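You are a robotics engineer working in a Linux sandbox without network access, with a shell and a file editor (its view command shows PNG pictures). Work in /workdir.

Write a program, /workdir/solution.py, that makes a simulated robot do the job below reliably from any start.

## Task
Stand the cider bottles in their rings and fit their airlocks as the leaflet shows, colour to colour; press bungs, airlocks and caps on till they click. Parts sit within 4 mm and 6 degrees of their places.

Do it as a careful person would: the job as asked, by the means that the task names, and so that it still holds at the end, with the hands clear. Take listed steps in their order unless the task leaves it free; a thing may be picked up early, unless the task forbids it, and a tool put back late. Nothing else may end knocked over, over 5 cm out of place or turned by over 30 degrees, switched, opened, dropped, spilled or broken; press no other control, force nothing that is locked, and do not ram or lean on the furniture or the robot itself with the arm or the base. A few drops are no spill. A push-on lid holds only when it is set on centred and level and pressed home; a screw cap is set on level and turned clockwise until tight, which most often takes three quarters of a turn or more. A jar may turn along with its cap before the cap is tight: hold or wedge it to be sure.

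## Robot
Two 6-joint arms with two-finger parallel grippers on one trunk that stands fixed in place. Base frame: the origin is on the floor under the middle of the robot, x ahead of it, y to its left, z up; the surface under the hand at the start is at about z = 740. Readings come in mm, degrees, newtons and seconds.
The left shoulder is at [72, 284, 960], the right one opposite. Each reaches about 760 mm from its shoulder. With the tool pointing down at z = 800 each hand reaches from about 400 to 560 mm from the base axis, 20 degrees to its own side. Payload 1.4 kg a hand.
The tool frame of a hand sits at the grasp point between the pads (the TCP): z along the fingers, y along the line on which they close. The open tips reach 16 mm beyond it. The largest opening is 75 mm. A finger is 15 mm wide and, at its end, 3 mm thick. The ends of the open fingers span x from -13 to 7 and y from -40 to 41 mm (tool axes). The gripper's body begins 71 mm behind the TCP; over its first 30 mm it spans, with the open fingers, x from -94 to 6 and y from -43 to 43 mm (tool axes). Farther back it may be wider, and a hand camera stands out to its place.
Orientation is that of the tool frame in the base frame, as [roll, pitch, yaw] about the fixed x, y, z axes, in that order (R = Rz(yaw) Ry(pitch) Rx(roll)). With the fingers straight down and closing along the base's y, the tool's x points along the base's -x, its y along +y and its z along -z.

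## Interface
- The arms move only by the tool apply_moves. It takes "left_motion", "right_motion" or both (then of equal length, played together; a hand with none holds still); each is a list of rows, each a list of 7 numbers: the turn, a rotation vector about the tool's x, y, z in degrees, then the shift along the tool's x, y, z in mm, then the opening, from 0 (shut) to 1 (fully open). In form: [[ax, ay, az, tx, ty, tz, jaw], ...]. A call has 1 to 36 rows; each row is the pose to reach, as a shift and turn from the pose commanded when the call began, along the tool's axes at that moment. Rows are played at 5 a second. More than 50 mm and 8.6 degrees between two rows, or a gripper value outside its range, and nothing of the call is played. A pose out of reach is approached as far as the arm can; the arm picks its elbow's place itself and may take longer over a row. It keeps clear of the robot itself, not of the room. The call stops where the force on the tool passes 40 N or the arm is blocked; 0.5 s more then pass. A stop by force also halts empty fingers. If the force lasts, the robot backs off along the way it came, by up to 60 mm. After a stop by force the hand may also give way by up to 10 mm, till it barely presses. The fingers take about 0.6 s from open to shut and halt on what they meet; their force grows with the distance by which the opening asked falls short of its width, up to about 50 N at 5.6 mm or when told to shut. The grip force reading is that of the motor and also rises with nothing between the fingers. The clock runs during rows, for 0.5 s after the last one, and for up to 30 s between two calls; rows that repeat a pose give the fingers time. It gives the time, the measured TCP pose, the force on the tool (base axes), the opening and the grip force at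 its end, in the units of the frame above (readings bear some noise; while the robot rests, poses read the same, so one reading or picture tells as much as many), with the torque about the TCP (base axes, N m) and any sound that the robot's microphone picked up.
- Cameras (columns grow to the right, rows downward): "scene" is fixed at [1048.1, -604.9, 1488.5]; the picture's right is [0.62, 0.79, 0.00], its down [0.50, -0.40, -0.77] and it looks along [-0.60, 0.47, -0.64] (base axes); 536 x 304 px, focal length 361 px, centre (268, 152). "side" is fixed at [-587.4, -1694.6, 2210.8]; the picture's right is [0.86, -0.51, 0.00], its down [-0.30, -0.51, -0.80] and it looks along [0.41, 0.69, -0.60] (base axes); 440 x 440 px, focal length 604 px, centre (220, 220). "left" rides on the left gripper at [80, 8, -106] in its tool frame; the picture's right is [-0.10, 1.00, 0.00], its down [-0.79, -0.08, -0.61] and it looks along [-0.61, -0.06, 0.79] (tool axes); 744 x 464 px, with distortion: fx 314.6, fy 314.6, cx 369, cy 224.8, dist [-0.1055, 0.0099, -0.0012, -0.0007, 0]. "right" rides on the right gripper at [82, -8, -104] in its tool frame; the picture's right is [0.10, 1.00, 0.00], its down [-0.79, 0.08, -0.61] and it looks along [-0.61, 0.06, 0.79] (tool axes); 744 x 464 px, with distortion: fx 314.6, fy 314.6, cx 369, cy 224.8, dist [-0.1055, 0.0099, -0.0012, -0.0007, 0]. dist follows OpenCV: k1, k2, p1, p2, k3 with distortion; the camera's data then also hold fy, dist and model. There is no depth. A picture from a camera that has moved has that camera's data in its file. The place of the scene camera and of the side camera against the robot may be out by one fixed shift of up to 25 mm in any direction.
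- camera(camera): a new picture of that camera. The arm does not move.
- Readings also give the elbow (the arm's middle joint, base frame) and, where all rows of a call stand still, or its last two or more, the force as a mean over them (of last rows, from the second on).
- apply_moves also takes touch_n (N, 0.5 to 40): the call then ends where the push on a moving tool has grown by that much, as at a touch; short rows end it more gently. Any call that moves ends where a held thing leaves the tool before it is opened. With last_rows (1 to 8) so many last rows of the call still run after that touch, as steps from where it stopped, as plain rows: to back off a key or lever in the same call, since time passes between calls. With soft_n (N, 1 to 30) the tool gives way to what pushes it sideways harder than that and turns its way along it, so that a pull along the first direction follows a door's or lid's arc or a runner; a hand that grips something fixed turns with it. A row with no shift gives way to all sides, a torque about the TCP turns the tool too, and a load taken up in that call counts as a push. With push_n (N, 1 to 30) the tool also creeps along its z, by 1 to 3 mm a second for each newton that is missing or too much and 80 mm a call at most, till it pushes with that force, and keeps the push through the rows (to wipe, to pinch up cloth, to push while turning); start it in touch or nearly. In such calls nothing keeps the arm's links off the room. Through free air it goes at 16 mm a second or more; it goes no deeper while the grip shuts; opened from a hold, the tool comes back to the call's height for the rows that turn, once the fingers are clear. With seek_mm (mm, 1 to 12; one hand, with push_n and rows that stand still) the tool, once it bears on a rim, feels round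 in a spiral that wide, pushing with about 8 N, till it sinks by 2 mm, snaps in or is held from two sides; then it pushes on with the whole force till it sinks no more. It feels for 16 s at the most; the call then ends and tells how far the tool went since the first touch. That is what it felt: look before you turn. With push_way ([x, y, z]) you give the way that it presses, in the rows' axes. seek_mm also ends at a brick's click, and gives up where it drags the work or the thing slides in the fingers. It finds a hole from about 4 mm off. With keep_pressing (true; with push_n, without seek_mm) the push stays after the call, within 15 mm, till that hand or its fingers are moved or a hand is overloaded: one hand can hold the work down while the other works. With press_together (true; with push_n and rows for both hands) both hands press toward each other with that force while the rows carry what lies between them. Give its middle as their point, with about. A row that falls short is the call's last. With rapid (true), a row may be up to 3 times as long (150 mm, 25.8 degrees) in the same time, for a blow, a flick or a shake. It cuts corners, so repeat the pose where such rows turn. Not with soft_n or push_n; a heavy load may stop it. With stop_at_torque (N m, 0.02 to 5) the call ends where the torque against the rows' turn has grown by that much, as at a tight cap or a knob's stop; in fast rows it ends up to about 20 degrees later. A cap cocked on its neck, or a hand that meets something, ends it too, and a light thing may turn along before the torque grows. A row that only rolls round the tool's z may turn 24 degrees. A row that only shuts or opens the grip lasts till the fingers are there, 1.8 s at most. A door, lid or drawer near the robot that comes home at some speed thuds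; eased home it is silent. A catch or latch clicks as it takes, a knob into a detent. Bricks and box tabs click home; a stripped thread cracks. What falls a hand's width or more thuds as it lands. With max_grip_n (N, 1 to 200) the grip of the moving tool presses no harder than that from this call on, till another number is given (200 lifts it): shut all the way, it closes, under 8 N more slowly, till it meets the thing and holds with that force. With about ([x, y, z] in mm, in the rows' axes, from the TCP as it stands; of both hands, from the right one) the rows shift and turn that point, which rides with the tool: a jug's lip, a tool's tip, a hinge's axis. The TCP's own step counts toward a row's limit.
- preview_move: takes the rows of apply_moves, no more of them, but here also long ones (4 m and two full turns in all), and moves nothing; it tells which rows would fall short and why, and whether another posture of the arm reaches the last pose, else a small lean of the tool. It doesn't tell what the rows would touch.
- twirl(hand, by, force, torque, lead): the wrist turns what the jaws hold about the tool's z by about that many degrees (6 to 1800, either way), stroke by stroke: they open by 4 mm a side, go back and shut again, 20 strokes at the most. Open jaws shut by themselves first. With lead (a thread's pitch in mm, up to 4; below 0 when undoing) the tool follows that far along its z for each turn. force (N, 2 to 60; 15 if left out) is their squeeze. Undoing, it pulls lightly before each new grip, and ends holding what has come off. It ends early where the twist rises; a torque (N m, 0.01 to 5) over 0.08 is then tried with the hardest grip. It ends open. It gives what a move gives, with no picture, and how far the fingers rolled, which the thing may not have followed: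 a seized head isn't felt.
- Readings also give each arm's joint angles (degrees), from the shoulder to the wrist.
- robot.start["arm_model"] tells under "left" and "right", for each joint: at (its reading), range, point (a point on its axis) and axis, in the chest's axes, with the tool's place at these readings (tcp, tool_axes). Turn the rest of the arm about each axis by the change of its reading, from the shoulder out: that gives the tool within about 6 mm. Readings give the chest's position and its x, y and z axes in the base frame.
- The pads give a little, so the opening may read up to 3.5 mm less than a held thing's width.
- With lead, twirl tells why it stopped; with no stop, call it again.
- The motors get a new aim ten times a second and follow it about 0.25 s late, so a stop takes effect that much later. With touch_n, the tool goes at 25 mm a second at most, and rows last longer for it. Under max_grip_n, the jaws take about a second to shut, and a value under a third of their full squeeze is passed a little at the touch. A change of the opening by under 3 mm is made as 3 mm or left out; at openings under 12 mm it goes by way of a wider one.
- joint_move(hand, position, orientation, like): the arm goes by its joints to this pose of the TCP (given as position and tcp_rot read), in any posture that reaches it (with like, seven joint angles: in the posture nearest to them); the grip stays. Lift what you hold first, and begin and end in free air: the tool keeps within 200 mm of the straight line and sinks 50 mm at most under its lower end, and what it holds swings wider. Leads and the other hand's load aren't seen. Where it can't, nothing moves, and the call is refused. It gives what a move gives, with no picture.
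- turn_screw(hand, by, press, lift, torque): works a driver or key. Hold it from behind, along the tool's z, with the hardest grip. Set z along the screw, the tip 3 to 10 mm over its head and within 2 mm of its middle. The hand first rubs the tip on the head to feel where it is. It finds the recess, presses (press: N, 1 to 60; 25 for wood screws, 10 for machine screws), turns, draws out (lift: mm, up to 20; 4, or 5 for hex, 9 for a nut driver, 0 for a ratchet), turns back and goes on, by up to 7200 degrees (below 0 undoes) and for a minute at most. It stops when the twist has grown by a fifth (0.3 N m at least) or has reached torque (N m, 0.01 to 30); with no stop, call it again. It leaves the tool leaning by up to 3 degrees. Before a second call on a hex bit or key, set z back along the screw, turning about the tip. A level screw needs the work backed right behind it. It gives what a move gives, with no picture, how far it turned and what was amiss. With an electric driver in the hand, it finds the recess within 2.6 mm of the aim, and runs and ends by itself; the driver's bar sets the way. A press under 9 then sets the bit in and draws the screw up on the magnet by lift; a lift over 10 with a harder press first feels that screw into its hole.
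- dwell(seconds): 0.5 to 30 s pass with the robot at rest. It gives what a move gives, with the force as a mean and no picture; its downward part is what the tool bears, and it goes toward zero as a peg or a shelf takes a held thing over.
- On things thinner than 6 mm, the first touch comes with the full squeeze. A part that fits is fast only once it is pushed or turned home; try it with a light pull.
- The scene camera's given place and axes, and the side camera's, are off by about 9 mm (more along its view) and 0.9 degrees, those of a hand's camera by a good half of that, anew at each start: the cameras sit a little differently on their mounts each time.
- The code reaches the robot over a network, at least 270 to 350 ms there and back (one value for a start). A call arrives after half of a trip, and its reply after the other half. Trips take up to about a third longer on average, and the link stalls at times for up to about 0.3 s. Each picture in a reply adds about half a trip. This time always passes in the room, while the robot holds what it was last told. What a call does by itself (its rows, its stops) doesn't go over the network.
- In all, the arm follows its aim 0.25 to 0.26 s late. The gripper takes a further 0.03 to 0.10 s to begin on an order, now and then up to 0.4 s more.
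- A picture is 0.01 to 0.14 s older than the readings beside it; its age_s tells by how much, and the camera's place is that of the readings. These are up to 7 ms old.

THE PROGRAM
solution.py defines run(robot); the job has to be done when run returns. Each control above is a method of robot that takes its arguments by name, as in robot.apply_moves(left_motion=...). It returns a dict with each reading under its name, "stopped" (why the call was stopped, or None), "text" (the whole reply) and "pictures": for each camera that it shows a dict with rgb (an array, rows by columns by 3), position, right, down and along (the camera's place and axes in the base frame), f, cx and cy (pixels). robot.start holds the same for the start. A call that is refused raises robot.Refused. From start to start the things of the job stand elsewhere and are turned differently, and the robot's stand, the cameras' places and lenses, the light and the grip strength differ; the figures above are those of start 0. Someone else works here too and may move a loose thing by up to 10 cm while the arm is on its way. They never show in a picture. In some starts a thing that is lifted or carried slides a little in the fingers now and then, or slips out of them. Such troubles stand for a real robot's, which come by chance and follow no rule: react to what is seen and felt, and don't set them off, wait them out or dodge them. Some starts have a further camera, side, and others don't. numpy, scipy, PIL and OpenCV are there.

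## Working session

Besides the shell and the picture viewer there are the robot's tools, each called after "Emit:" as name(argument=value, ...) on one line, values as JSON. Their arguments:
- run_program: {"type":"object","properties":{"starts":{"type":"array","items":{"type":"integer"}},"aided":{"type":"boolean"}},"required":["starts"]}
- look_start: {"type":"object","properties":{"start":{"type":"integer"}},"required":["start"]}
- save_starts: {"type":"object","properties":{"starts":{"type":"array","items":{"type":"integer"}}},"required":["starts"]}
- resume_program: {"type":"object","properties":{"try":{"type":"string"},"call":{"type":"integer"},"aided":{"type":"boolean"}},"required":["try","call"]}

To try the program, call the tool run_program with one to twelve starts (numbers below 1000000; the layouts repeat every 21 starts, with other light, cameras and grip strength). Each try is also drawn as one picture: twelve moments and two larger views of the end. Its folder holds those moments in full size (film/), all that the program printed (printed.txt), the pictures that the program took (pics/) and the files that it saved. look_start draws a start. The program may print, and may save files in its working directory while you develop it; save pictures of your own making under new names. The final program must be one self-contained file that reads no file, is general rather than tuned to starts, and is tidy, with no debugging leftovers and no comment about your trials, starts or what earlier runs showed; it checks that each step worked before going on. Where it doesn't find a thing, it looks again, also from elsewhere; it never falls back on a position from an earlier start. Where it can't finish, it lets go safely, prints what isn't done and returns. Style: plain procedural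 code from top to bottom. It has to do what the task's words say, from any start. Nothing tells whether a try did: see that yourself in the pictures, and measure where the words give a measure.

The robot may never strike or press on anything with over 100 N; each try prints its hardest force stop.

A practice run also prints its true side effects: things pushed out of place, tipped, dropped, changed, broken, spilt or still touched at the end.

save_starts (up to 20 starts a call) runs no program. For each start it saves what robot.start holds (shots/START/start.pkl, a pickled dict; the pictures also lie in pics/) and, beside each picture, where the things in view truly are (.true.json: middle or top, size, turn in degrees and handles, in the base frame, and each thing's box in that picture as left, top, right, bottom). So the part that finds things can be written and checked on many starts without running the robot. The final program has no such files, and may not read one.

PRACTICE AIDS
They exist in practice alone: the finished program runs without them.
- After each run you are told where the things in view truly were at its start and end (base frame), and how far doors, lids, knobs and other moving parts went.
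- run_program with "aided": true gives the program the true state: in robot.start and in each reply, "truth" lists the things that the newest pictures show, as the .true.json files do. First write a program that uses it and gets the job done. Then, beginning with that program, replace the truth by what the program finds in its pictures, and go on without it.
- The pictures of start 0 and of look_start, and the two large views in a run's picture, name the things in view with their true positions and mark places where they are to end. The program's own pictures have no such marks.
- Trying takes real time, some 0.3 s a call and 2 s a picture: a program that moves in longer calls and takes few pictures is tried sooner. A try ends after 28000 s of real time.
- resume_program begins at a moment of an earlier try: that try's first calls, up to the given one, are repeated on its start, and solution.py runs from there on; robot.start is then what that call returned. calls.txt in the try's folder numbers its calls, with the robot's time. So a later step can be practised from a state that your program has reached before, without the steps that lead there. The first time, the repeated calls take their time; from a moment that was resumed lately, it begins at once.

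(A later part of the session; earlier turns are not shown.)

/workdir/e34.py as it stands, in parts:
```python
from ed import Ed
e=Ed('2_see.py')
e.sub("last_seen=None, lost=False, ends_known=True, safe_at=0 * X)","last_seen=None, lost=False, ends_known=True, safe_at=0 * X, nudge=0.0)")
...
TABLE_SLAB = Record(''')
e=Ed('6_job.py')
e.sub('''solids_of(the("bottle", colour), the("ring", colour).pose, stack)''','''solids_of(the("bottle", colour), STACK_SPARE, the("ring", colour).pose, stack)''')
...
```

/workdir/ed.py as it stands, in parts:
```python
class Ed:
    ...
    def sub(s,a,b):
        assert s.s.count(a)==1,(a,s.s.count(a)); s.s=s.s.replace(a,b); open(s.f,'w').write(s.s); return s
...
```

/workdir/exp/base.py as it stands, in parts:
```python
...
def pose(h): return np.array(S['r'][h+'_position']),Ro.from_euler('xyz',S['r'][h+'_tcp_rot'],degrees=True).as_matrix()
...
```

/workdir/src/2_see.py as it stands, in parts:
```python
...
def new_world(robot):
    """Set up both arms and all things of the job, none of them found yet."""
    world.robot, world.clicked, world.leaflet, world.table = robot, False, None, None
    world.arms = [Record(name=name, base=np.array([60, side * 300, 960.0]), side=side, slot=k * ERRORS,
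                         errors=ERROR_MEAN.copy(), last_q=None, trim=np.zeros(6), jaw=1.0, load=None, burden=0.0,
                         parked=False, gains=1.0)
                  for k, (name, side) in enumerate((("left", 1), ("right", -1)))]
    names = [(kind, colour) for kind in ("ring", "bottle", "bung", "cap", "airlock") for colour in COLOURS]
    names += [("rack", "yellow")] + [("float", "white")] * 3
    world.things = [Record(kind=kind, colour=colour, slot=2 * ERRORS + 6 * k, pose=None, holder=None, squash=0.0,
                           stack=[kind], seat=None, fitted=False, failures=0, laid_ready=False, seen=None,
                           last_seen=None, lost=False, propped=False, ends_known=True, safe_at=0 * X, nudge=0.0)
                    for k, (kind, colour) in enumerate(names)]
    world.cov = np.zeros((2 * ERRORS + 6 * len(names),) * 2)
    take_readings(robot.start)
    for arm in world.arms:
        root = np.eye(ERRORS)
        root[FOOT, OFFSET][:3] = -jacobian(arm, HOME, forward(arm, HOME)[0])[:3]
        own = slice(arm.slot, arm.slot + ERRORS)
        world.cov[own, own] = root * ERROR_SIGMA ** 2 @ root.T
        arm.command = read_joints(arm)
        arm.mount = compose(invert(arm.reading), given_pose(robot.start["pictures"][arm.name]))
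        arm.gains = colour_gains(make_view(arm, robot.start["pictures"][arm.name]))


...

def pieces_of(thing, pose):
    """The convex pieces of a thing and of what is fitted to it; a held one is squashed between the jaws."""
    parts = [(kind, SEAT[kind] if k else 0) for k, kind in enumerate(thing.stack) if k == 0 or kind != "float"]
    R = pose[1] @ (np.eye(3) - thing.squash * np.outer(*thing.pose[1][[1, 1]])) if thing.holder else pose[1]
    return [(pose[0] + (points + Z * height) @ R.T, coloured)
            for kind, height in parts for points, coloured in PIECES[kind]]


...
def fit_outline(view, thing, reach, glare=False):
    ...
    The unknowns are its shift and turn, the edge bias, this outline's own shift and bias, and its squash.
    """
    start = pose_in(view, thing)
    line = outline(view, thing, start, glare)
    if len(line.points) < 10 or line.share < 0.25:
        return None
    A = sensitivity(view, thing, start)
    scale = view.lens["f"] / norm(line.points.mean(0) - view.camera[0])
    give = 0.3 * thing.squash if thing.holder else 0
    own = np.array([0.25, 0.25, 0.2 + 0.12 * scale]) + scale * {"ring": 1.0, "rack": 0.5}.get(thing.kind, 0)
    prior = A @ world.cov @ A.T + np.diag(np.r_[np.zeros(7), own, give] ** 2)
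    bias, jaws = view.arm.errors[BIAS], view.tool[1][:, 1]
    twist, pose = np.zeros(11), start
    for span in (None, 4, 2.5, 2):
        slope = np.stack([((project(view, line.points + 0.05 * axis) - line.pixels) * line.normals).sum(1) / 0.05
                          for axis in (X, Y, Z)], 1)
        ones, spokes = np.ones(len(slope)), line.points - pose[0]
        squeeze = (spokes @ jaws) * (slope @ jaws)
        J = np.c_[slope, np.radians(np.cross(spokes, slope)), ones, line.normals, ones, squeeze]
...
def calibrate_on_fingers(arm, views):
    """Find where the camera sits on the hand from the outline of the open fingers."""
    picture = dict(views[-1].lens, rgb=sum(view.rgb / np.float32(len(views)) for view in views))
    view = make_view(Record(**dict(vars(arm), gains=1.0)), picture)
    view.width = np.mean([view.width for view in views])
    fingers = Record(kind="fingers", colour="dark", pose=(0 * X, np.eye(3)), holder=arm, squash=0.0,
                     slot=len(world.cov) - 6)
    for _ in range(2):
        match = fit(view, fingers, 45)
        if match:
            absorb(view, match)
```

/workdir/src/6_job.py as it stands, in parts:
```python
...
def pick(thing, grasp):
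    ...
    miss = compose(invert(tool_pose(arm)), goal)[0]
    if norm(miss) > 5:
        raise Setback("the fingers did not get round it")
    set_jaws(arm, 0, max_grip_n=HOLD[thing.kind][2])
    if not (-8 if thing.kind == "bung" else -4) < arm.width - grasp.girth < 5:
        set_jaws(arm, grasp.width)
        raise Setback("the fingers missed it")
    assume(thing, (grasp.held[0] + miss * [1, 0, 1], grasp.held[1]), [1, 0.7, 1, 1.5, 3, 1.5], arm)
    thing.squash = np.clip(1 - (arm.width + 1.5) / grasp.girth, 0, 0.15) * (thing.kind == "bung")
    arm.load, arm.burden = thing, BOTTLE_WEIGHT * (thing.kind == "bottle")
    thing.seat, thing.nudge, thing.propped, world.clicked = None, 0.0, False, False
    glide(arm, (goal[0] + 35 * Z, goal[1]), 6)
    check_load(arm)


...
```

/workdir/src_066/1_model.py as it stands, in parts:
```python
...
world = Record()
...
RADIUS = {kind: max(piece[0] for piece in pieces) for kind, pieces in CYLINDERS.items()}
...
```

```bash
cd /workdir && cat src/3_find.py; cat dev.py; cat mk.sh; cat stress_drop.py
```

```text
# ---------------------------------------------------------------- finding things

# For each kind: the height of the middle of its colour, and the least area of it (mm2) worth a try.
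PATCH = {"ring": (15, 1500), "bottle": (50, 900), "bung": (18, 450), "cap": (10, 550), "airlock": (17, 600),
         "float": (30, 150), "rack": (25, 4000)}
LIKELY, PLAIN, SURE = 0.2, 0.35, 0.8  # support for a pose: from a glimpse, from a plain view, from several


def behind_leaflet(points):
    """Whether points lie in the shadow that the leaflet casts away from the robot."""
    (centre, R), half = world.leaflet
    depth, across, _ = ((points - centre) @ R + [half[0], 0, 0]).T
    return (depth > 0) & (np.abs(across) < half[1] + np.minimum(depth, 65))


def in_workspace(kind, point):
    """Whether a thing of the job may be at this point: within reach, near the others, and before the leaflet."""
    if world.table is not None and norm((world.table - point)[:, :2]).min() > (280 if kind == "bottle" else 170):
        return False
    if world.leaflet and behind_leaflet(point):
        return False
    reach = min(norm((point - arm.base)[:2]) for arm in world.arms)
    return reach < 790 and (point[0] > 130 or abs(point[1]) > 450)


def paleness(view):
    """How much bluer than its surroundings each pixel is: white things stand out from wood."""
    if "white" not in view.tints:
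        blue = view.rgb[..., 2]
        view.tints["white"] = packed(blue / (cv2.medianBlur(blue.copy(), 61) + 8.0) - 1)
    return unpacked(view.tints["white"])


def seeds(view, thing, explained):
    """Middles of the patches of a thing's colour that no known thing explains."""
    tint = paleness(view) if thing.colour == "white" else unpacked(view.tints[thing.colour])
    faintest = {"white": 0.04, "yellow": 0.085}.get(thing.colour, 0.17)
    mask = (tint > faintest) & (explained == 0) & (view.behind_hand == 0)
    if thing.colour == "white" and world.leaflet and mask.any():  # a float before the leaflet would merge with it
        mask[mask] = ~behind_leaflet(cast(view, np.argwhere(mask)[:, ::-1], TABLE - 8))
    mask = cv2.morphologyEx(mask.astype(np.uint8), cv2.MORPH_OPEN, np.ones((2, 2) if thing.kind == "ring" else (3, 3)))
    height, area = PATCH[thing.kind]
    height += TRAY if thing.kind == "ring" else TABLE
    found = []
    for contour in cv2.findContours(mask, cv2.RETR_EXTERNAL, cv2.CHAIN_APPROX_NONE)[0]:
        if len(contour) < 12:
            continue
        corner = contour[:, 0].min(0) - 1
        patch = np.zeros(contour[:, 0].max(0)[::-1] - corner[::-1] + 2, np.uint8)
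        cv2.fillPoly(patch, [contour - corner], 1)
        middle = np.argwhere(patch).mean(0)[::-1] + corner
        centre = cast(view, middle, height)[0]
        scale = view.lens["f"] / norm(centre - view.camera[0])
        size = patch.sum() / scale ** 2
        smallest = area * (0.25 if thing.kind in ("bung", "cap") else 0.7)
        if size < smallest or (thing.colour == "white" and size > 4000) or not in_workspace(thing.kind, centre):
            continue
        found.append(centre)
        if size > 3 * area and thing.kind in ("bung", "cap", "airlock", "float"):
            depth = cv2.distanceTransform(patch, cv2.DIST_L2, 3)
            for _ in range(4):
                _, deepest, _, at = cv2.minMaxLoc(depth)
                point = cast(view, at + corner, height)[0]
                if deepest > 0.4 * RADIUS[thing.kind] * scale and norm(point - centre) > 14:
                    found.append(point)
                cv2.circle(depth, at, int(28 * scale), 0, -1)
    return found


def resting_spread(kind):
    """How exactly a thing rests in its usual way: shifts (mm) and turns (degrees); airlocks may lie on other parts."""
    return {"rack": [200, 200, 0.5, 0.2, 0.2, 30], "airlock": [200, 200, 3, 6, 6, 30]}.get(
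        kind, [200, 200, 0.4, 0.3, 0.3, 0])


def resting_poses(thing, seed, eye):
    """Poses, with their spread, in which a thing seen here may rest; once work has begun it may have fallen."""
    kind, ground = thing.kind, np.r_[seed[:2], TRAY if thing.kind == "ring" else TABLE]
    begun, leans = world.table is not None, [0] * (kind != "airlock")
    if kind == "rack":
        return [(resting(kind, ground, yaw, 0), resting_spread(kind)) for yaw in range(0, 180, 12)]
    leans += [180] * (begun and kind in UPSIDE_DOWN)
    poses = [(resting(kind, ground, 0, lean), resting_spread("cap")) for lean in leans]
    for lean in FALLEN.get(kind, ()) if begun or kind == "airlock" else ():
        low = ground + (seed - eye) * [1, 1, 0] * (TABLE + RADIUS[kind] - seed[2]) / (seed - eye)[2]
        off_centre = {"airlock": 11, "bottle": -17}.get(kind, 0)
        spread = resting_spread(kind) if kind == "airlock" else [200, 200, 0.8, 2.5, 2.5, 30]
        poses += [(resting(kind, low + level(yaw) * off_centre, yaw, lean), spread) for yaw in range(0, 360, 24)]
    if thing.propped:  # on the tray, the rack or another part
        rise = np.r_[(eye - seed) * 10 / (eye - seed)[2], 0 * X]
        return [(moved(pose, rise), np.maximum(spread, [0, 0, 9, 7, 7, 0])) for pose, spread in poses]
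    return poses


def is_clear(thing, pose):
    """No other loose thing is known to be at this very place."""
    return all(other is thing or not other.pose or other.holder or other.kind == "ring"
               or norm(middle_of(other) - middle_of(thing, pose)) > (32 if other.kind == "bottle" else 16)
               for other in world.things)


def middle_of(thing, pose=None):
    p, R = pose or thing.pose
    return p + R[:, 2] * LENGTH.get(thing.kind, 30) / 2


def on_axis(thing, height):
    return thing.pose[0] + thing.pose[1][:, 2] * height


def is_fallen_bottle(thing, pose):
    return thing.kind == "bottle" and not is_standing(pose)


def remember():
    return world.cov.copy(), [arm.errors.copy() for arm in world.arms], [thing.pose for thing in world.things]


def restore(memory):
    world.cov = memory[0].copy()
    for arm, errors in zip(world.arms, memory[1]):
        arm.errors = errors.copy()
    for thing, pose in zip(world.things, memory[2]):
        thing.pose = pose


def candidates(view, thing, near=None):
    """Poses in which a thing would explain an unexplained patch of its colour, the best first."""
    def may_be_at(point):
        return in_workspace(thing.kind, point) and (near is None or norm((point - near)[:2]) < 150)

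    explained = np.zeros_like(view.behind_hand)
    for other in world.things:
        if other.pose and other is not thing and not other.holder:
            paint_thing(explained, view, other)
    tries, found, memory = [], [], remember()
    for seed in seeds(view, thing, cv2.dilate(explained, np.ones((3, 3)))):
        if may_be_at(seed):
            reach = 20 * view.lens["f"] / norm(seed - view.camera[0])
            lines = [(outline(view, thing, pose), pose, sigma)
                     for pose, sigma in resting_poses(thing, seed, view.camera[0])]
            ranked = [(best_shift(view, thing.colour, line, reach)[1], pose, sigma, reach)
                      for line, pose, sigma in lines if line.share > 0.35 and len(line.points) >= 10]
            tries += sorted(ranked, key=lambda t: -t[0])[:5]
    for _, pose, sigma, reach in sorted(tries, key=lambda t: -t[0])[:10]:
        assume(thing, pose, sigma)
        match = fit(view, thing, reach)
        if (match and match.score > 0.65 and match.line.share > 0.35 and match.surprise < 4
                and may_be_at(middle_of(thing, match.pose)) and is_clear(thing, match.pose)
                and looks_right(view, thing, match) and (thing.colour != "white" or shines_white(view, thing, match))):
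            found.append((match, pose, sigma))
        restore(memory)
    return sorted(found, key=lambda f: -f[0].score * f[0].line.share - 0.05 * f[1][1][2, 2])


def track(view, thing, least=0.5):
    """Match a known thing where it is expected; the farther off a match lies, the better it has to be."""
    match = fit(view, thing)
    if (match and match.score > least and match.count >= 10 and match.surprise < min(4.5, 10 * match.score - 2.5)
            and (thing.holder or len(thing.stack) > 1 or looks_right(view, thing, match))):
        absorb(view, match)
        return match


def study(view, least=0.5):
    """Update all things that a picture shows, and note their matches."""
    let_play(view.arm, view.q)
    place_camera(view)
    mark_hidden(view)
    for thing in world.things:
        thing.seen = track(view, thing, least) if thing.pose and thing.holder in (None, view.arm) else None


def support(thing, views):
    """How strongly these pictures speak for the thing's pose (above 0) or against it."""
    total = 0.0
    for view in views:
        place_camera(view)
        share = outline(view, thing, thing.pose).share
        if share > 0.3:
            match = track(view, thing)
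            total += share * ((match.score ** 2 if match else 0) - 0.3)
    return total


def locate(thing, views, near=None, least=LIKELY):
    """Find a thing afresh: of all poses that some picture suggests, take the one that most pictures bear out."""
    thing.pose = thing.holder = None
    for view in views:
        place_camera(view)
        mark_hidden(view)
    memory, tried, best = remember(), [], (least, None, None)
    for view in views:
        place_camera(view)
        for match, pose, sigma in candidates(view, thing, near):
            if all(norm(match.pose[0] - p) > 5 for p in tried):
                tried.append(match.pose[0])
                assume(thing, pose, sigma)
                absorb(view, match)
                total = match.line.share * (match.score ** 2 - 0.3)
                total += support(thing, [other for other in views if other is not view])
                best = max(best, (total * (1 + 0.1 * thing.pose[1][2, 2]), remember(), match), key=lambda b: b[0])
                restore(memory)
                place_camera(view)
        if best[0] > 4:
            break
    restore(best[1] or memory)
    thing.ends_known = True
    if best[2] and world.table is not None and (thing.kind == "float" or is_fallen_bottle(thing, thing.pose)):
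        thing.ends_known = any(track(view, thing) and ends_agree(view, thing, thing.pose) > 0 for view in views)
        if not thing.ends_known and thing.pose[1][2, 2] < -0.75:  # in doubt, a float that stands is the right way up
            thing.pose = swung(thing.pose, middle_of(thing), 180 * Y)
    return best[2]


def locate_missing(views, least):
    for thing in world.things:
        if not thing.pose:
            locate(thing, views, least=least)


def refit(view, thing, poses, sigma, least, allowed=lambda pose: True):
    """Fit a thing from each of these poses and keep the best match, if its score is good enough."""
    memory, best = remember(), (least, None, None)
    for pose in poses:
        assume(thing, pose, sigma, thing.holder)
        match = fit(view, thing)
        if (match and match.score > best[0] and match.surprise < 4 and allowed(match.pose)
                and looks_right(view, thing, match)):
            absorb(view, match)
            best = match.score, remember(), match
        restore(memory)
        place_camera(view)
    restore(best[1] or memory)
    place_camera(view)
    return best[2]


def swung(pose, pivot, lean):
    """A pose turned by this rotation vector about a point."""
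    return pivot + turn(lean) @ (pose[0] - pivot), turn(lean) @ pose[1]


def find_askew(view, thing):
    """Find a part that has come to sit askew on its seat, where it reaches hardly lower than when it is home."""
    pivot, floor = on_axis(thing, min(LENGTH[thing.kind] / 2, 13)), on_axis(thing.seat, SEAT[thing.kind])[2] - 6
    leans = [0 * X, *(22 * level(np.arange(0, 360, 60.0)))]
    return refit(view, thing, [moved(swung(thing.pose, pivot, lean), np.r_[4 * Z, 0 * X]) for lean in leans],
                 [5, 5, 4, 10, 10, 0], 0.7, lambda pose: pose[0][2] + lowest(thing.kind, pose[1]) > floor)


def find_slid(view, thing):
    """Find a held part that has slid or swung in the fingers."""
    def facing(pose):
        return np.sign(pose[1][:, 2] @ (view.camera[0] - middle_of(thing, pose)))

    # A squat part has the same outline from above and from below: take it that the same end faces the camera.
    end, squat = facing(pose_in(view, thing)), thing.kind in ("bung", "cap")
    poses = [moved(swung(thing.pose, HOLD[thing.kind][1] * Z, Y * lean), np.r_[thing.pose[1][:, 2] * slide, 0 * X])
             for lean, slide in ((0, 0), (-15, 0), (15, 0), (-30, 0), (30, 0), (0, -9), (0, 9))]
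    return refit(view, thing, poses, [4, 1, 4, 3, 8, 3], thing.seen.score + 0.12 if thing.seen else 0.6,
                 lambda pose: not squat or facing(pose) == end)


def find_better(view, thing):
    """Find a pose of a loose part that suits the picture clearly better than its present match."""
    memory, ends_known = remember(), thing.ends_known
    match = locate(thing, [view], middle_of(thing))
    if match and match.score > thing.seen.score + 0.12:
        return match
    restore(memory)
    thing.ends_known = ends_known
    place_camera(view)
    mark_hidden(view)
    return None


def shows_float(view, bottle):
    """Whether the white top of a float shows in a stack's cup."""
    top = on_axis(bottle, SEAT["float"] + LENGTH["float"])
    away = unit((top - view.camera[0]) * [1, 1, 0])
    rgb = sample(view.rgb, project(view, top + 4 * away + lathe((0, 2), (0, 4))))
    return (rgb.min(1) / (rgb.max(1) + 1) > 0.72).mean() > 0.5


def find_leaflet(views):
    """The standing leaflet as a leaning box (pose, half sizes), from its bottom edge; None if no picture shows it."""
    edges = []
    for view in views:
        place_camera(view)
        pale = (paleness(view) > 0.07) & (view.behind_hand == 0) & (view.owner == 0)
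        pale = cv2.morphologyEx(pale.astype(np.uint8), cv2.MORPH_OPEN, np.ones((2, 2)))
        for contour in cv2.findContours(pale, cv2.RETR_EXTERNAL, cv2.CHAIN_APPROX_SIMPLE)[0]:
            corners = cast(view, cv2.approxPolyDP(contour, 2, True), TABLE)
            for a, b in zip(corners, np.roll(corners, 1, 0)):
                middle, back = (a + b) / 2, unit(np.cross(Z, a - b))
                faces_robot = back @ unit(middle * [1, 1, 0]) > 0.7 and 550 < norm(middle[:2]) < 950
                if 60 < norm(a - b) < 460 and faces_robot and ((corners - middle) @ back).max() > 100:
                    edges.append((a, b, back))
    ends = np.reshape([edge[:2] for edge in edges], (-1, 2, 3))
    lines = [ends[np.abs((ends - a) @ back).max(1) < 10] for a, _, back in edges]
    line = max(lines, key=lambda runs: norm(runs[:, 0] - runs[:, 1]).sum(), default=ends)
    along = (line[:, 0] - line[:, 1]).sum(0)
    if norm(along) < 300:
        return None
    R, middle = turn(Z * (heading(along) + 90)) @ turn(Y * 18), line.mean((0, 1))
    across = (line - middle) @ R[:, 1]
    centre = middle + R @ [50, (across.min() + across.max()) / 2, 140]
    return (centre, R), np.array([50, max(np.ptp(across) / 2, 210), 160])


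def sketch(views, memory):
    """Place bungs and caps by their plainest outlines; gives how well all pictures then agree, and that state."""
    restore(memory)
    plain = [thing for thing in world.things if thing.kind in ("bung", "cap")]
    for view in views:
        study(view, 0.8)
        for thing in plain:
            for match, pose, sigma in [] if thing.pose else candidates(view, thing)[:1]:
                if match.score > 0.85 and match.line.share > 0.9:
                    assume(thing, pose, sigma)
                    absorb(view, match)
    return sum(support(thing, views) for thing in plain if thing.pose), remember()


def map_table(views):
    """Calibrate both arms on their survey pictures and find all things in them."""
    for arm in world.arms:
        calibrate_on_fingers(arm, [view for view in views if view.arm is arm])
    memory, blank = remember(), world.cov.copy()
    restore(max((sketch(order, memory) for order in (views, views[::-1])), key=lambda result: result[0])[1])
    for thing in world.things:
        if thing.pose is None or support(thing, views) < 1:
            locate(thing, views, least=SURE)
    world.cov = blank
    for thing in world.things:
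        if thing.pose:
            assume(thing, thing.pose, np.minimum(resting_spread(thing.kind), 4))
    for view in views:
        study(view)
    world.leaflet = find_leaflet(views)


# ======== development wrapper
import pickle as _pk, time as _time, traceback as _tb
_LOG, _TRACE = [], []
def _truth(thing):
    T = [t for t in (world.reply.get("truth") or []) if t["name"].split()[-1] == thing.kind and (thing.colour in ("white", "yellow") or t["name"].startswith(thing.colour))]
    if not T: return ""
    pose = compose(tool_pose(thing.holder), thing.pose) if thing.holder else thing.pose
    if pose is None: return " true%s" % [t["centre"] for t in T]
    c = middle_of(thing, pose); t = min(T, key=lambda t: norm(np.array(t["centre"]) - c))
    return " est%s t%.0f err%s t%s" % (c.round(1), between(pose[1][:, 2], Z), (c - t["centre"]).round(1), t["tilt"])
def _say(*a): _TRACE.append("%3d %6.1f " % (len(_LOG), world.reply["t"]) + " ".join(map(str, a)))
def _name(t): return t.kind[:3] + "-" + t.colour[0] if hasattr(t, "kind") else t.name if hasattr(t, "name") else ""
_ask = ask
_CAP = [1150, 16]
def ask(control, **kw):
    if len(_LOG) >= _CAP[0] or sum("PRINT" in x for x in _TRACE) > _CAP[1]: raise KeyError("dev cap")
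    reply = _ask(control, **kw)
    r = dict(reply); world.reply = {**world.reply, **r}
    r["pictures"] = {k: dict(p, rgb=cv2.imencode(".png", np.ascontiguousarray(p["rgb"]), [cv2.IMWRITE_PNG_COMPRESSION, 1])[1]) for k, p in (r.get("pictures") or {}).items()}
    _LOG.append((kw, r))
    if r.get("heard") or r.get("stopped"): _say("   HEARD/STOP", r.get("heard"), r.get("stopped"))
    return reply
def _wrap(name, after=None):
    f = globals()[name]
    def g(*a, **k):
        if not after: _say(name, *[_name(x) for x in a], (a[1].arm.name[0], place_of(a[1].arm, compose(ground_frame(a[0].pose), a[1].tool)).round().tolist(), a[1].girth) if name == "pick" else "")
        r = f(*a, **k)
        if after: _say("  ", name, after(r, *a))
        return r
    globals()[name] = g
for _n in ("inspect", "tow", "pick", "put_down", "insert", "press", "search", "recover", "survey"): _wrap(_n)
_hollow = shows_hollow
def shows_hollow(view, thing, pose, end):
    r = _hollow(view, thing, pose, end)
    if thing.kind == "cap" and r > 0 and thing.pose and norm(thing.pose[0] - pose[0]) < 6 and norm(world.cov[slots(thing), slots(thing)].diagonal()[:2]) < 100: _say("     open", _name(thing), end)
    return r
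_fits = {}
_fit = fit
def fit(view, thing, reach=None):
    m = _fit(view, thing, reach); _fits[thing.slot] = m; return m
def _m(t): m = t.seen or _fits.get(t.slot); return "[%.2f n%d s%.1f]" % (m.score, m.count, m.surprise) if m else "[none]"
_wrap("look", lambda r, arm, *w: " | ".join(_name(t) + ("" if t.seen else " UNSEEN") + _m(t) + _truth(t) for t in w))
_wrap("settle", lambda r, arm, pose, *a: "miss%s trim%s" % ((tool_pose(arm)[0] - pose[0]).round(1), arm.trim.round(1)))
for _n in ("dip", "hook_on"): _wrap(_n, lambda r, arm, mouth, R: "%s %s" % ((mouth - foot_of(arm))[2] > 2, (foot_of(arm) - mouth).round(1)))
_wrap("sink", lambda r, *a: r); _wrap("find_slid", lambda r, v, t: "%s %s" % (r and round(r.score, 2), _truth(t)))
_wrap("shows_float", lambda r, v, b: "%s %s" % (r, sample(v.rgb, project(v, on_axis(b, 221) + np.outer([4, 0], unit((b.pose[0] - v.camera[0]) * [1, 1, 0])) - np.outer([0, 25], Z))).round().tolist())); _wrap("find_askew", lambda r, v, t: "%s %s" % (bool(r), _truth(t)))
_wrap("set_jaws", lambda r, arm, *a: "w%.1f f%.1f" % (arm.width, world.reply[arm.name + "_finger_force"]))
_wrap("push_until_click", lambda r, *a: world.clicked)
_wrap("locate", lambda r, t, *a: "%s %s %s" % (_name(t), r and round(r.score, 2), _truth(t)))
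_print = print
def print(*a): _say("PRINT", *a); _print(*[str(x)[:110] for x in a])
_run = run
def run(robot):
    t0 = _time.process_time(); np.set_printoptions(suppress=True, linewidth=200)
    start = dict(robot.start, pictures={k: dict(p, rgb=None) for k, p in robot.start["pictures"].items()}); world.reply = robot.start
    try: _run(robot)
    except Exception: _print(_tb.format_exc()[-900:] if 'dev cap' not in _tb.format_exc()[-30:] else 'DEV CAP')
    _print("calls %d pics %d t %.0f cpu %.0f" % (len(_LOG), sum("camera" in k for k, _ in _LOG), world.reply["t"], _time.process_time() - t0))
    open("trace.txt", "w").write("\n".join(_TRACE) + "\n"); _pk.dump((start, _LOG), open("log.pkl", "wb"))
#!/bin/bash
cd /workdir; cat src/[0-9]_*.py > solution.py; [ "$1" = final ] || cat dev.py "$@" >> solution.py; python -c "import ast;ast.parse(open('solution.py').read())"
# ======== practice only: let one part of each kind fall in mid-carry
_rng = None; _due = {}; _count = {}; _flag = [False]
_follow0, _play0 = follow, play
def follow(arm, path):
    global _rng
    if _rng is None:
        _rng = np.random.default_rng(int(abs(arm.errors).sum() * 1e6)); _due.update({k: _rng.integers(1, 4) for k in STEPS})
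        if _rng.random() < 0.3: _due["bottle"] = 0
    if arm.load:
        k = arm.load.kind; _count[k] = _count.get(k, 0) + 1
        _flag[0] = _count[k] == _due[k] and int(_rng.integers(1, len(path)))
    try: _follow0(arm, path)
    finally: _flag[0] = False
def play(arm, commands, **o):
    if _flag[0]:
        _flag[0] -= 1
        if not _flag[0]:
            n = int(_rng.integers(1, len(commands))); thing = arm.load
            _play0(arm, commands[:n]); arm.load = None; arm.jaw = min((arm.width + 14) / 75, 1)
            try:
                _play0(arm, (commands[n:] + commands[-1:] * 3)[:3]); _say("STRESS drop", _name(thing), tool_pose(arm)[0].round()); set_jaws(arm, 0)
            finally: arm.load = thing; arm.jaw = 0.0
            halted(arm, "the held thing left the tool")
    _play0(arm, commands, **o)
_CAP[:] = [1500, 30]
```

```bash
cd /workdir && python - <<'EOF'
from ed import Ed
e = Ed('2_see.py')
e.sub('''pose=None, holder=None, squash=0.0,
                           stack=[kind], seat=None, fitted=False, failures=0, laid_ready=False, seen=None,
                           last_seen=None, lost=False, propped=False, ends_known=True, safe_at=0 * X, nudge=0.0)''',
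'''pose=None, holder=None, stack=[kind],
                           seat=None, fitted=False, failures=0, laid_ready=False, seen=None, last_seen=None,
                           lost=False, propped=False, ends_known=True, safe_at=0 * X, nudge=0.0)''')
e.sub('''def pieces_of(thing, pose):
    """The convex pieces of a thing and of what is fitted to it; a held one is squashed between the jaws."""''',
'''def squash_of(thing):
    """The share of its width by which the jaws squeeze a held bung."""
    held = thing.kind == "bung" and thing.holder
    return np.clip(1 - (thing.holder.width + 1.5) / (2 * RADIUS["bung"]), 0, 0.15) if held else 0.0


def pieces_of(thing, pose):
    """The convex pieces of a thing and of what is fitted to it; a held one is squashed between the jaws."""''')
e.sub('''(np.eye(3) - thing.squash * np.outer(*thing.pose[1][[1, 1]]))''', '''(np.eye(3) - squash_of(thing) * np.outer(*thing.pose[1][[1, 1]]))''')
e.sub('''    give = 0.3 * thing.squash if thing.holder else 0
''', '')
e.sub('''np.r_[np.zeros(7), own, give] ** 2''', '''np.r_[np.zeros(7), own, 0.3 * squash_of(thing)] ** 2''')
e.sub('''holder=arm, squash=0.0,
                     slot=len(world.cov) - 6)''', '''holder=arm, slot=len(world.cov) - 6)''')
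e = Ed('6_job.py')
e.sub('''    thing.squash = np.clip(1 - (arm.width + 1.5) / grasp.girth, 0, 0.15) * (thing.kind == "bung")
''', '')
EOF
cat ed.py; grep -n "squash" src/*.py *.py | grep -v "^final\|^solution" | head -20; awk 'length>120' src/*.py; bash mk.sh stress_drop.py
```

```text
class Ed:
    def __init__(s,f): s.f='/workdir/src/'+f; s.s=open(s.f).read()
    def sub(s,a,b):
        assert s.s.count(a)==1,(a,s.s.count(a)); s.s=s.s.replace(a,b); open(s.f,'w').write(s.s); return s
    def span(s,a,b,new):
        i=s.s.index(a); j=s.s.index(b,i) if b else len(s.s); s.s=s.s[:i]+new+s.s[j:]; open(s.f,'w').write(s.s); return s
src/2_see.py:237:def squash_of(thing):
src/2_see.py:244:    """The convex pieces of a thing and of what is fitted to it; a held one is squashed between the jaws."""
src/2_see.py:246:    R = pose[1] @ (np.eye(3) - squash_of(thing) * np.outer(*thing.pose[1][[1, 1]])) if thing.holder else pose[1]
src/2_see.py:388:    The unknowns are its shift and turn, the edge bias, this outline's own shift and bias, and its squash.
src/2_see.py:397:    prior = A @ world.cov @ A.T + np.diag(np.r_[np.zeros(7), own, 0.3 * squash_of(thing)] ** 2)
rp.py:9:    for x in world.things: x.squash=getattr(x,"squash",0)
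shape1.py:27:                OUT.append(dict(n=rb.n,kind=thing.kind,colour=thing.colour,stack=list(thing.stack),held=bool(thing.holder),dist=dist,loc=(line.points-pose[0])@pose[1],slope=slope@pose[1],off=off,found=found,cam=(view.camera[0]-pose[0])@pose[1],squash=thing.squash))
shape2.py:9:        if x['kind']!=kind or (held is not None and x['held']!=held) or (x['held'] and x['squash']>0): continue
```

Emit:
run_program(starts=[652293,195691,831950,490911,851755,510758], aided=true)

```text
start 652293: the program ran to its end; ended at 1921 s after 961 calls; force stops 0; side effects: none; picture: runs/068_start652293/film.png
truly, at the start (base frame, mm): red trial bottle middle [574.0, 340.0, 812.0], turned 86.0 degrees; airlock float middle [717.0, -146.0, 762.0], turned 38.0 degrees; green trial bottle middle [366.0, 151.0, 812.0], turned -94.0 degrees; airlock float middle [294.0, -199.0, 762.0], turned -13.0 degrees; blue trial bottle middle [342.0, 282.0, 812.0], turned -137.0 degrees; airlock float middle [463.0, -109.0, 762.0], turned -97.0 degrees; red bung middle [544.0, -436.0, 753.0], turned -117.0 degrees; red airlock middle [570.0, -104.0, 757.0], turned -97.0 degrees; red airlock cap middle [445.0, -227.0, 747.0], turned 168.0 degrees; green bung middle [764.0, -349.0, 753.0], turned -106.0 degrees; green airlock middle [726.0, -391.0, 757.0], turned 14.0 degrees; green airlock cap middle [627.0, -37.0, 747.0], turned 1.0 degrees; blue bung middle [487.0, -367.0, 753.0], turned -8.0 degrees; blue airlock middle [621.0, 68.0, 757.0], turned 118.0 degrees; blue airlock cap middle [387.0, -125.0, 747.0], turned -24.0 degrees; airlock rack middle [589.0, -213.0, 755.0], turned -89.0 degrees
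truly, at the end (base frame, mm): red trial bottle middle [499.0, 200.0, 832.0], turned 68.0 degrees; airlock float middle [499.0, -1.0, 959.0], turned 34.0 degrees; green trial bottle middle [501.0, 100.0, 832.0], turned -90.0 degrees; airlock float middle [502.0, 99.0, 959.0], turned 30.0 degrees; blue trial bottle middle [499.0, 1.0, 832.0], turned -156.0 degrees; airlock float middle [498.0, 202.0, 959.0], turned -35.0 degrees; red bung middle [499.0, 200.0, 906.0], turned -13.0 degrees; red airlock middle [499.0, 200.0, 944.0], turned 170.0 degrees; red airlock cap middle [499.0, 200.0, 983.0], turned -151.0 degrees; green bung middle [501.0, 100.0, 906.0], turned -63.0 degrees; green airlock middle [501.0, 100.0, 944.0], turned 174.0 degrees; green airlock cap middle [501.0, 100.0, 983.0], turned 8.0 degrees; blue bung middle [499.0, 1.0, 906.0], turned 36.0 degrees; blue airlock middle [499.0, 1.0, 944.0], turned -89.0 degrees; blue airlock cap middle [499.0, 1.0, 983.0], turned 0.0 degrees
red bung: it slipped from the fingers
red bung: it has moved
blue airlock: it slipped from the fingers
white float: it slipped from the fingers
white float: it does not go in
blue cap: it slipped from the fingers
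All three bottles are fitted.
calls 961 pics 212 t 1921 cpu 189

start 195691: the program ran to its end; ended at 2111 s after 992 calls; force stops 0; side effects: none; picture: runs/068_start195691/film.png
truly, at the start (base frame, mm): red trial bottle middle [390.0, 376.0, 812.0], turned -118.0 degrees; airlock float middle [707.0, -4.0, 762.0], turned -167.0 degrees; green trial bottle middle [745.0, 402.0, 812.0], turned -91.0 degrees; airlock float middle [593.0, 29.0, 762.0], turned 72.0 degrees; blue trial bottle middle [653.0, 155.0, 812.0], turned -23.0 degrees; airlock float middle [541.0, -466.0, 762.0], turned 99.0 degrees; red bung middle [312.0, -196.0, 753.0], turned -140.0 degrees; red airlock middle [461.0, -353.0, 757.0], turned 8.0 degrees; red airlock cap middle [393.0, -135.0, 747.0], turned 20.0 degrees; green bung middle [458.0, -161.0, 753.0], turned -125.0 degrees; green airlock middle [689.0, -276.0, 757.0], turned -145.0 degrees; green airlock cap middle [389.0, -361.0, 747.0], turned -111.0 degrees; blue bung middle [491.0, -293.0, 753.0], turned 2.0 degrees; blue airlock middle [703.0, -186.0, 757.0], turned 23.0 degrees; blue airlock cap middle [324.0, -2.0, 747.0], turned 42.0 degrees; airlock rack middle [610.0, -200.0, 755.0], turned -90.0 degrees
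truly, at the end (base frame, mm): red trial bottle middle [499.0, 200.0, 832.0], turned -144.0 degrees; airlock float middle [500.0, -1.0, 959.0], turned -136.0 degrees; green trial bottle middle [501.0, 99.0, 832.0], turned -124.0 degrees; airlock float middle [499.0, 201.0, 959.0], turned 40.0 degrees; blue trial bottle middle [499.0, 1.0, 832.0], turned -44.0 degrees; airlock float middle [501.0, 98.0, 959.0], turned 161.0 degrees; red bung middle [499.0, 200.0, 906.0], turned 144.0 degrees; red airlock middle [499.0, 200.0, 944.0], turned 41.0 degrees; red airlock cap middle [499.0, 200.0, 983.0], turned 61.0 degrees; green bung middle [501.0, 99.0, 906.0], turned -95.0 degrees; green airlock middle [501.0, 99.0, 944.0], turned 140.0 degrees; green airlock cap middle [501.0, 99.0, 983.0], turned -22.0 degrees; blue bung middle [499.0, 1.0, 906.0], turned 35.0 degrees; blue airlock middle [499.0, 1.0, 944.0], turned 19.0 degrees; blue airlock cap middle [499.0, 1.0, 983.0], turned 28.0 degrees
green bung: it has moved
red bung: it slipped from the fingers
red bung: it has moved
red bung: it does not go in
blue airlock: it slipped from the fingers
white float: it slipped from the fingers
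green cap: it slipped from the fingers
green cap: it is not where it was
green cap: it is not where it was
green cap: it is not where it was
green cap: it is not where it was
All three bottles are fitted.
calls 992 pics 235 t 2110 cpu 211

start 831950: the program ran to its end; ended at 1755 s after 867 calls; force stops 0; side effects: none; picture: runs/068_start831950/film.png
truly, at the start (base frame, mm): red trial bottle middle [368.0, 550.0, 812.0], turned 108.0 degrees; airlock float middle [358.0, 218.0, 762.0], turned 39.0 degrees; green trial bottle middle [354.0, 387.0, 812.0], turned -4.0 degrees; airlock float middle [605.0, 234.0, 762.0], turned 9.0 degrees; blue trial bottle middle [604.0, 587.0, 812.0], turned -83.0 degrees; airlock float middle [438.0, -203.0, 762.0], turned -47.0 degrees; red bung middle [683.0, -26.0, 753.0], turned 3.0 degrees; red airlock middle [684.0, 112.0, 757.0], turned -55.0 degrees; red airlock cap middle [298.0, 132.0, 747.0], turned -91.0 degrees; green bung middle [529.0, -97.0, 753.0], turned -172.0 degrees; green airlock middle [473.0, 3.0, 757.0], turned 82.0 degrees; green airlock cap middle [387.0, 12.0, 747.0], turned 8.0 degrees; blue bung middle [445.0, -88.0, 753.0], turned -100.0 degrees; blue airlock middle [298.0, 134.0, 771.0], turned -143.0 degrees; blue airlock cap middle [681.0, 290.0, 747.0], turned -100.0 degrees
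truly, at the end (base frame, mm): red trial bottle middle [501.0, 399.0, 832.0], turned 80.0 degrees; airlock float middle [498.0, 201.0, 959.0], turned 25.0 degrees; green trial bottle middle [499.0, 299.0, 832.0], turned -21.0 degrees; airlock float middle [501.0, 399.0, 959.0], turned -31.0 degrees; blue trial bottle middle [499.0, 201.0, 832.0], turned -124.0 degrees; airlock float middle [499.0, 300.0, 959.0], turned 7.0 degrees; red bung middle [501.0, 399.0, 906.0], turned 34.0 degrees; red airlock middle [501.0, 399.0, 944.0], turned 25.0 degrees; red airlock cap middle [501.0, 399.0, 983.0], turned -29.0 degrees; green bung middle [499.0, 299.0, 906.0], turned -131.0 degrees; green airlock middle [499.0, 299.0, 944.0], turned -103.0 degrees; green airlock cap middle [499.0, 299.0, 983.0], turned -119.0 degrees; blue bung middle [499.0, 201.0, 906.0], turned -57.0 degrees; blue airlock middle [499.0, 201.0, 944.0], turned 161.0 degrees; blue airlock cap middle [499.0, 201.0, 983.0], turned -113.0 degrees
blue bung: it slipped from the fingers
red airlock: it slipped from the fingers
white float: it slipped from the fingers
green cap: it slipped from the fingers
green cap: it has moved
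green cap: it slipped from the fingers
green cap: it has moved
All three bottles are fitted.
calls 867 pics 195 t 1755 cpu 166

start 490911: the program ran to its end; ended at 1763 s after 760 calls; force stops 0; side effects: cider lock red on the floor; picture: runs/068_start490911/film.png
truly, at the start (base frame, mm): red trial bottle middle [386.0, 257.0, 812.0], turned -85.0 degrees; airlock float middle [710.0, -216.0, 762.0], turned -72.0 degrees; green trial bottle middle [644.0, -39.0, 812.0], turned -142.0 degrees; airlock float middle [437.0, -245.0, 762.0], turned -77.0 degrees; blue trial bottle middle [624.0, 81.0, 812.0], turned -90.0 degrees; airlock float middle [697.0, -117.0, 762.0], turned -122.0 degrees; red bung middle [720.0, -417.0, 753.0], turned -53.0 degrees; red airlock middle [590.0, -154.0, 757.0], turned -4.0 degrees; red airlock cap middle [329.0, -166.0, 747.0], turned -23.0 degrees; green bung middle [652.0, -175.0, 753.0], turned -172.0 degrees; green airlock middle [536.0, -448.0, 757.0], turned 6.0 degrees; green airlock cap middle [492.0, -462.0, 747.0], turned -111.0 degrees; blue bung middle [418.0, -416.0, 753.0], turned -42.0 degrees; blue airlock middle [415.0, -548.0, 757.0], turned 32.0 degrees; blue airlock cap middle [379.0, -92.0, 747.0], turned -53.0 degrees; airlock rack middle [610.0, -350.0, 755.0], turned -90.0 degrees
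truly, at the end (base frame, mm): red trial bottle middle [500.0, 49.0, 832.0], turned -107.0 degrees; airlock float middle [710.0, -216.0, 762.0], turned -72.0 degrees; green trial bottle middle [499.0, -50.0, 832.0], turned -136.0 degrees; airlock float middle [437.0, -245.0, 762.0], turned -77.0 degrees; blue trial bottle middle [499.0, -149.0, 832.0], turned -105.0 degrees; airlock float middle [697.0, -117.0, 762.0], turned -122.0 degrees; red bung middle [500.0, 49.0, 906.0], turned -1.0 degrees; red airlock middle [170.0, 293.0, 17.0], turned 142.0 degrees; red airlock cap middle [329.0, -166.0, 747.0], turned -23.0 degrees; green bung middle [499.0, -50.0, 906.0], turned -166.0 degrees; green airlock middle [499.0, -50.0, 944.0], turned -92.0 degrees; green airlock cap middle [492.0, -462.0, 747.0], turned -111.0 degrees; blue bung middle [499.0, -149.0, 906.0], turned -13.0 degrees; blue airlock middle [499.0, -149.0, 944.0], turned -152.0 degrees; blue airlock cap middle [379.0, -92.0, 747.0], turned -53.0 degrees
blue bung: it slipped from the fingers
red airlock: it slipped from the fingers
red airlock: not found
red airlock: not found
red airlock: not found
red airlock: not found
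Not fitted: red cap, green cap, blue cap, red airlock, white float, white float, white float
calls 760 pics 230 t 1763 cpu 127

start 851755: the program ran to its end; ended at 1933 s after 848 calls; force stops 0; side effects: none; picture: runs/068_start851755/film.png
truly, at the start (base frame, mm): red trial bottle middle [442.0, 427.0, 812.0], turned 153.0 degrees; airlock float middle [692.0, -71.0, 762.0], turned 22.0 degrees; green trial bottle middle [447.0, 700.0, 812.0], turned -86.0 degrees; airlock float middle [597.0, -316.0, 762.0], turned -48.0 degrees; blue trial bottle middle [588.0, 497.0, 812.0], turned 20.0 degrees; airlock float middle [394.0, -209.0, 762.0], turned 3.0 degrees; red bung middle [550.0, -241.0, 753.0], turned 40.0 degrees; red airlock middle [374.0, 156.0, 757.0], turned -14.0 degrees; red airlock cap middle [355.0, 200.0, 747.0], turned -41.0 degrees; green bung middle [495.0, -140.0, 753.0], turned 67.0 degrees; green airlock middle [645.0, 349.0, 757.0], turned -103.0 degrees; green airlock cap middle [649.0, 93.0, 747.0], turned -45.0 degrees; blue bung middle [321.0, -114.0, 753.0], turned 159.0 degrees; blue airlock middle [660.0, 163.0, 757.0], turned -173.0 degrees; blue airlock cap middle [617.0, 250.0, 747.0], turned 74.0 degrees; airlock rack middle [610.0, -100.0, 755.0], turned -90.0 degrees
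truly, at the end (base frame, mm): red trial bottle middle [501.0, 299.0, 832.0], turned 134.0 degrees; airlock float middle [692.0, -71.0, 762.0], turned 22.0 degrees; green trial bottle middle [498.0, 200.0, 832.0], turned -146.0 degrees; airlock float middle [597.0, -316.0, 762.0], turned -48.0 degrees; blue trial bottle middle [501.0, 98.0, 832.0], turned -25.0 degrees; airlock float middle [394.0, -209.0, 762.0], turned 3.0 degrees; red bung middle [501.0, 299.0, 906.0], turned 113.0 degrees; red airlock middle [501.0, 299.0, 944.0], turned -124.0 degrees; red airlock cap middle [355.0, 200.0, 747.0], turned -41.0 degrees; green bung middle [498.0, 200.0, 906.0], turned 99.0 degrees; green airlock middle [498.0, 200.0, 944.0], turned -77.0 degrees; green airlock cap middle [326.0, 535.0, 747.0], turned 26.0 degrees; blue bung middle [501.0, 98.0, 906.0], turned 170.0 degrees; blue airlock middle [164.0, 152.0, 63.0], turned -147.0 degrees; blue airlock cap middle [369.0, 323.0, 747.0], turned 83.0 degrees
green bung: it slipped from the fingers
blue airlock: it slipped from the fingers
blue airlock: not found
red airlock: it has moved
red airlock: it has moved
blue airlock: not found
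blue airlock: not found
blue airlock: not found
Not fitted: red cap, green cap, blue cap, blue airlock, white float, white float, white float
calls 848 pics 251 t 1932 cpu 185

start 510758: the program ran to its end; ended at 1457 s after 749 calls; force stops 0; side effects: none; picture: runs/068_start510758/film.png
truly, at the start (base frame, mm): red trial bottle middle [336.0, 601.0, 812.0], turned -147.0 degrees; airlock float middle [589.0, 341.0, 762.0], turned -104.0 degrees; green trial bottle middle [341.0, 416.0, 812.0], turned 172.0 degrees; airlock float middle [657.0, 234.0, 762.0], turned 175.0 degrees; blue trial bottle middle [533.0, 605.0, 812.0], turned 163.0 degrees; airlock float middle [611.0, 180.0, 762.0], turned 178.0 degrees; red bung middle [371.0, -103.0, 753.0], turned -57.0 degrees; red airlock middle [652.0, -193.0, 757.0], turned -106.0 degrees; red airlock cap middle [553.0, -139.0, 747.0], turned -11.0 degrees; green bung middle [704.0, 79.0, 753.0], turned 66.0 degrees; green airlock middle [390.0, 129.0, 757.0], turned 32.0 degrees; green airlock cap middle [275.0, 57.0, 747.0], turned 32.0 degrees; blue bung middle [471.0, -232.0, 753.0], turned 153.0 degrees; blue airlock middle [470.0, -45.0, 757.0], turned 46.0 degrees; blue airlock cap middle [676.0, 171.0, 747.0], turned 6.0 degrees
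truly, at the end (base frame, mm): red trial bottle middle [501.0, 400.0, 832.0], turned 178.0 degrees; airlock float middle [499.0, 300.0, 959.0], turned -118.0 degrees; green trial bottle middle [501.0, 299.0, 832.0], turned 149.0 degrees; airlock float middle [502.0, 400.0, 959.0], turned -166.0 degrees; blue trial bottle middle [502.0, 200.0, 832.0], turned 117.0 degrees; airlock float middle [501.0, 200.0, 959.0], turned 97.0 degrees; red bung middle [501.0, 400.0, 906.0], turned -5.0 degrees; red airlock middle [501.0, 400.0, 944.0], turned 96.0 degrees; red airlock cap middle [501.0, 400.0, 983.0], turned 115.0 degrees; green bung middle [501.0, 299.0, 906.0], turned 94.0 degrees; green airlock middle [501.0, 299.0, 944.0], turned -170.0 degrees; green airlock cap middle [501.0, 299.0, 983.0], turned 92.0 degrees; blue bung middle [502.0, 200.0, 906.0], turned 151.0 degrees; blue airlock middle [502.0, 200.0, 944.0], turned 111.0 degrees; blue airlock cap middle [502.0, 200.0, 983.0], turned -24.0 degrees
white float: it slipped from the fingers
red bung: it slipped from the fingers
red airlock: it slipped from the fingers
red cap: it slipped from the fingers
All three bottles are fitted.
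calls 749 pics 170 t 1456 cpu 140
```

```bash
cd /workdir && cp final_055.py solution.py; grep -h "STRESS" runs/068_*/trace.txt runs/067_*/trace.txt; for r in 068_start490911 068_start851755; do grep -n -B6 -A3 "STRESS drop air" runs/$r/trace.txt | cut -c1-200; done
```

```text
220  433.4 STRESS drop bun-r [ 344. -138.  826.]
422  826.2 STRESS drop air-b [469.  19. 976.]
649 1339.5 STRESS drop flo-w [369. 141. 872.]
836 1713.3 STRESS drop cap-g [ 487.   16. 1044.]
203  398.1 STRESS drop bun-b [ 435. -378.  842.]
288  570.0 STRESS drop air-r [429.  80. 955.]
 87  216.4 STRESS drop flo-w [561. 382. 858.]
281  572.3 STRESS drop bun-r [463. 388. 950.]
360  725.4 STRESS drop air-r [346.  58. 815.]
655 1297.4 STRESS drop cap-r [ 470.  361. 1037.]
208  431.7 STRESS drop bun-r [ 533. -379.  827.]
322  645.2 STRESS drop air-b [468.  22. 978.]
556 1172.6 STRESS drop flo-w [352. 150. 874.]
875 1736.5 STRESS drop cap-b [ 446.   -8. 1019.]
255  491.6 STRESS drop bun-b [443. -37. 824.]
336  668.1 STRESS drop air-r [443. 421. 964.]
562 1136.2 STRESS drop flo-w [ 444. -157.  853.]
676 1354.0 STRESS drop cap-g [ 447.  283. 1019.]
244  502.8 STRESS drop bun-g [473. -96. 819.]
344  693.1 STRESS drop air-b [460. 111. 972.]
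216  430.4 STRESS drop bun-r [ 555. -365.  830.]
307  628.9 STRESS drop air-g [439. 166. 963.]
534 1098.6 STRESS drop flo-w [344. 164. 881.]
729 1460.5 STRESS drop cap-b [ 467.   23. 1022.]
186  389.1 STRESS drop bun-g [ 543. -167.  816.]
317  661.0 STRESS drop air-g [411. 321. 974.]
596 1211.7 STRESS drop flo-w [556. 170. 871.]
721 1479.7 STRESS drop cap-b [ 412.  238. 1033.]
237  469.2 STRESS drop bun-b [ 409. -333.  839.]
321  611.1 STRESS drop air-b [ 402. -198.  901.]
478  927.2 STRESS drop flo-w [ 418.  119. 1001.]
675 1339.0 STRESS drop cap-b [ 420. -134. 1020.]
242  493.2 STRESS drop bun-r [ 562. -237.  831.]
319  639.0 STRESS drop air-r [453. 325. 963.]
526 1052.2 STRESS drop flo-w [342. 103. 868.]
701 1379.0 STRESS drop cap-r [ 453.  282. 1021.]
230  458.6 STRESS drop bun-b [ 534. -263.  864.]
377  759.8 STRESS drop air-g [519. -70. 975.]
580 1163.5 STRESS drop flo-w [ 363. -191.  858.]
736 1462.4 STRESS drop cap-r [ 493.   31. 1019.]
210  413.3 STRESS drop bun-b [ 392. -116.  825.]
307  652.4 STRESS drop air-r [414. 441. 975.]
533 1102.1 STRESS drop flo-w [327. 319. 875.]
673 1368.0 STRESS drop cap-g [ 398.  317. 1041.]
155-279  551.9    look air-r[0.97 n125 s1.2] est[348.3 110.5 756.3] t91 err[-6.7  0.5 -0.7] t91
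156-282  556.5    settle miss[0.5 0.1 0. ] trim[-0.2  0.2  0.1 -0.3  0.  -0.4]
157-283  559.0    set_jaws w33.3 f18.9
158-284  561.4 insert left bot-r 
159-285  561.4    look air-r[0.92 n125 s1.5] est[346.9 110.1 790.7] t90 err[-7.1  1.1 -0.3] t91
160-288  570.0    HEARD/STOP thud None
161:288  570.0 STRESS drop air-r [429.  80. 955.]
162-289  573.6    HEARD/STOP thud None
163-289  573.6    set_jaws w0.0 f3.3
164-289  573.6 PRINT red airlock: it slipped from the fingers
179-337  677.3    look air-b[0.99 n128 s1.7] est[325.4  21.  757. ] t90 err[-2.6  0.  -0. ] t90
180-338  679.8    settle miss[0.4 0.2 1.5] trim[0. 0. 0. 0. 0. 0.]
181-339  682.8    set_jaws w32.8 f17.7
182-340  685.1 insert left bot-b 
183-341  685.1    look air-b[0.92 n124 s1.2] est[326.3  21.  789.7] t90 err[-1.7  1.  -0.3] t90
184-344  693.1    HEARD/STOP thud None
185:344  693.1 STRESS drop air-b [460. 111. 972.]
186-345  697.1    HEARD/STOP thud None
187-345  697.1    set_jaws w0.0 f10.3
188-345  697.1 PRINT blue airlock: it slipped from the fingers
```

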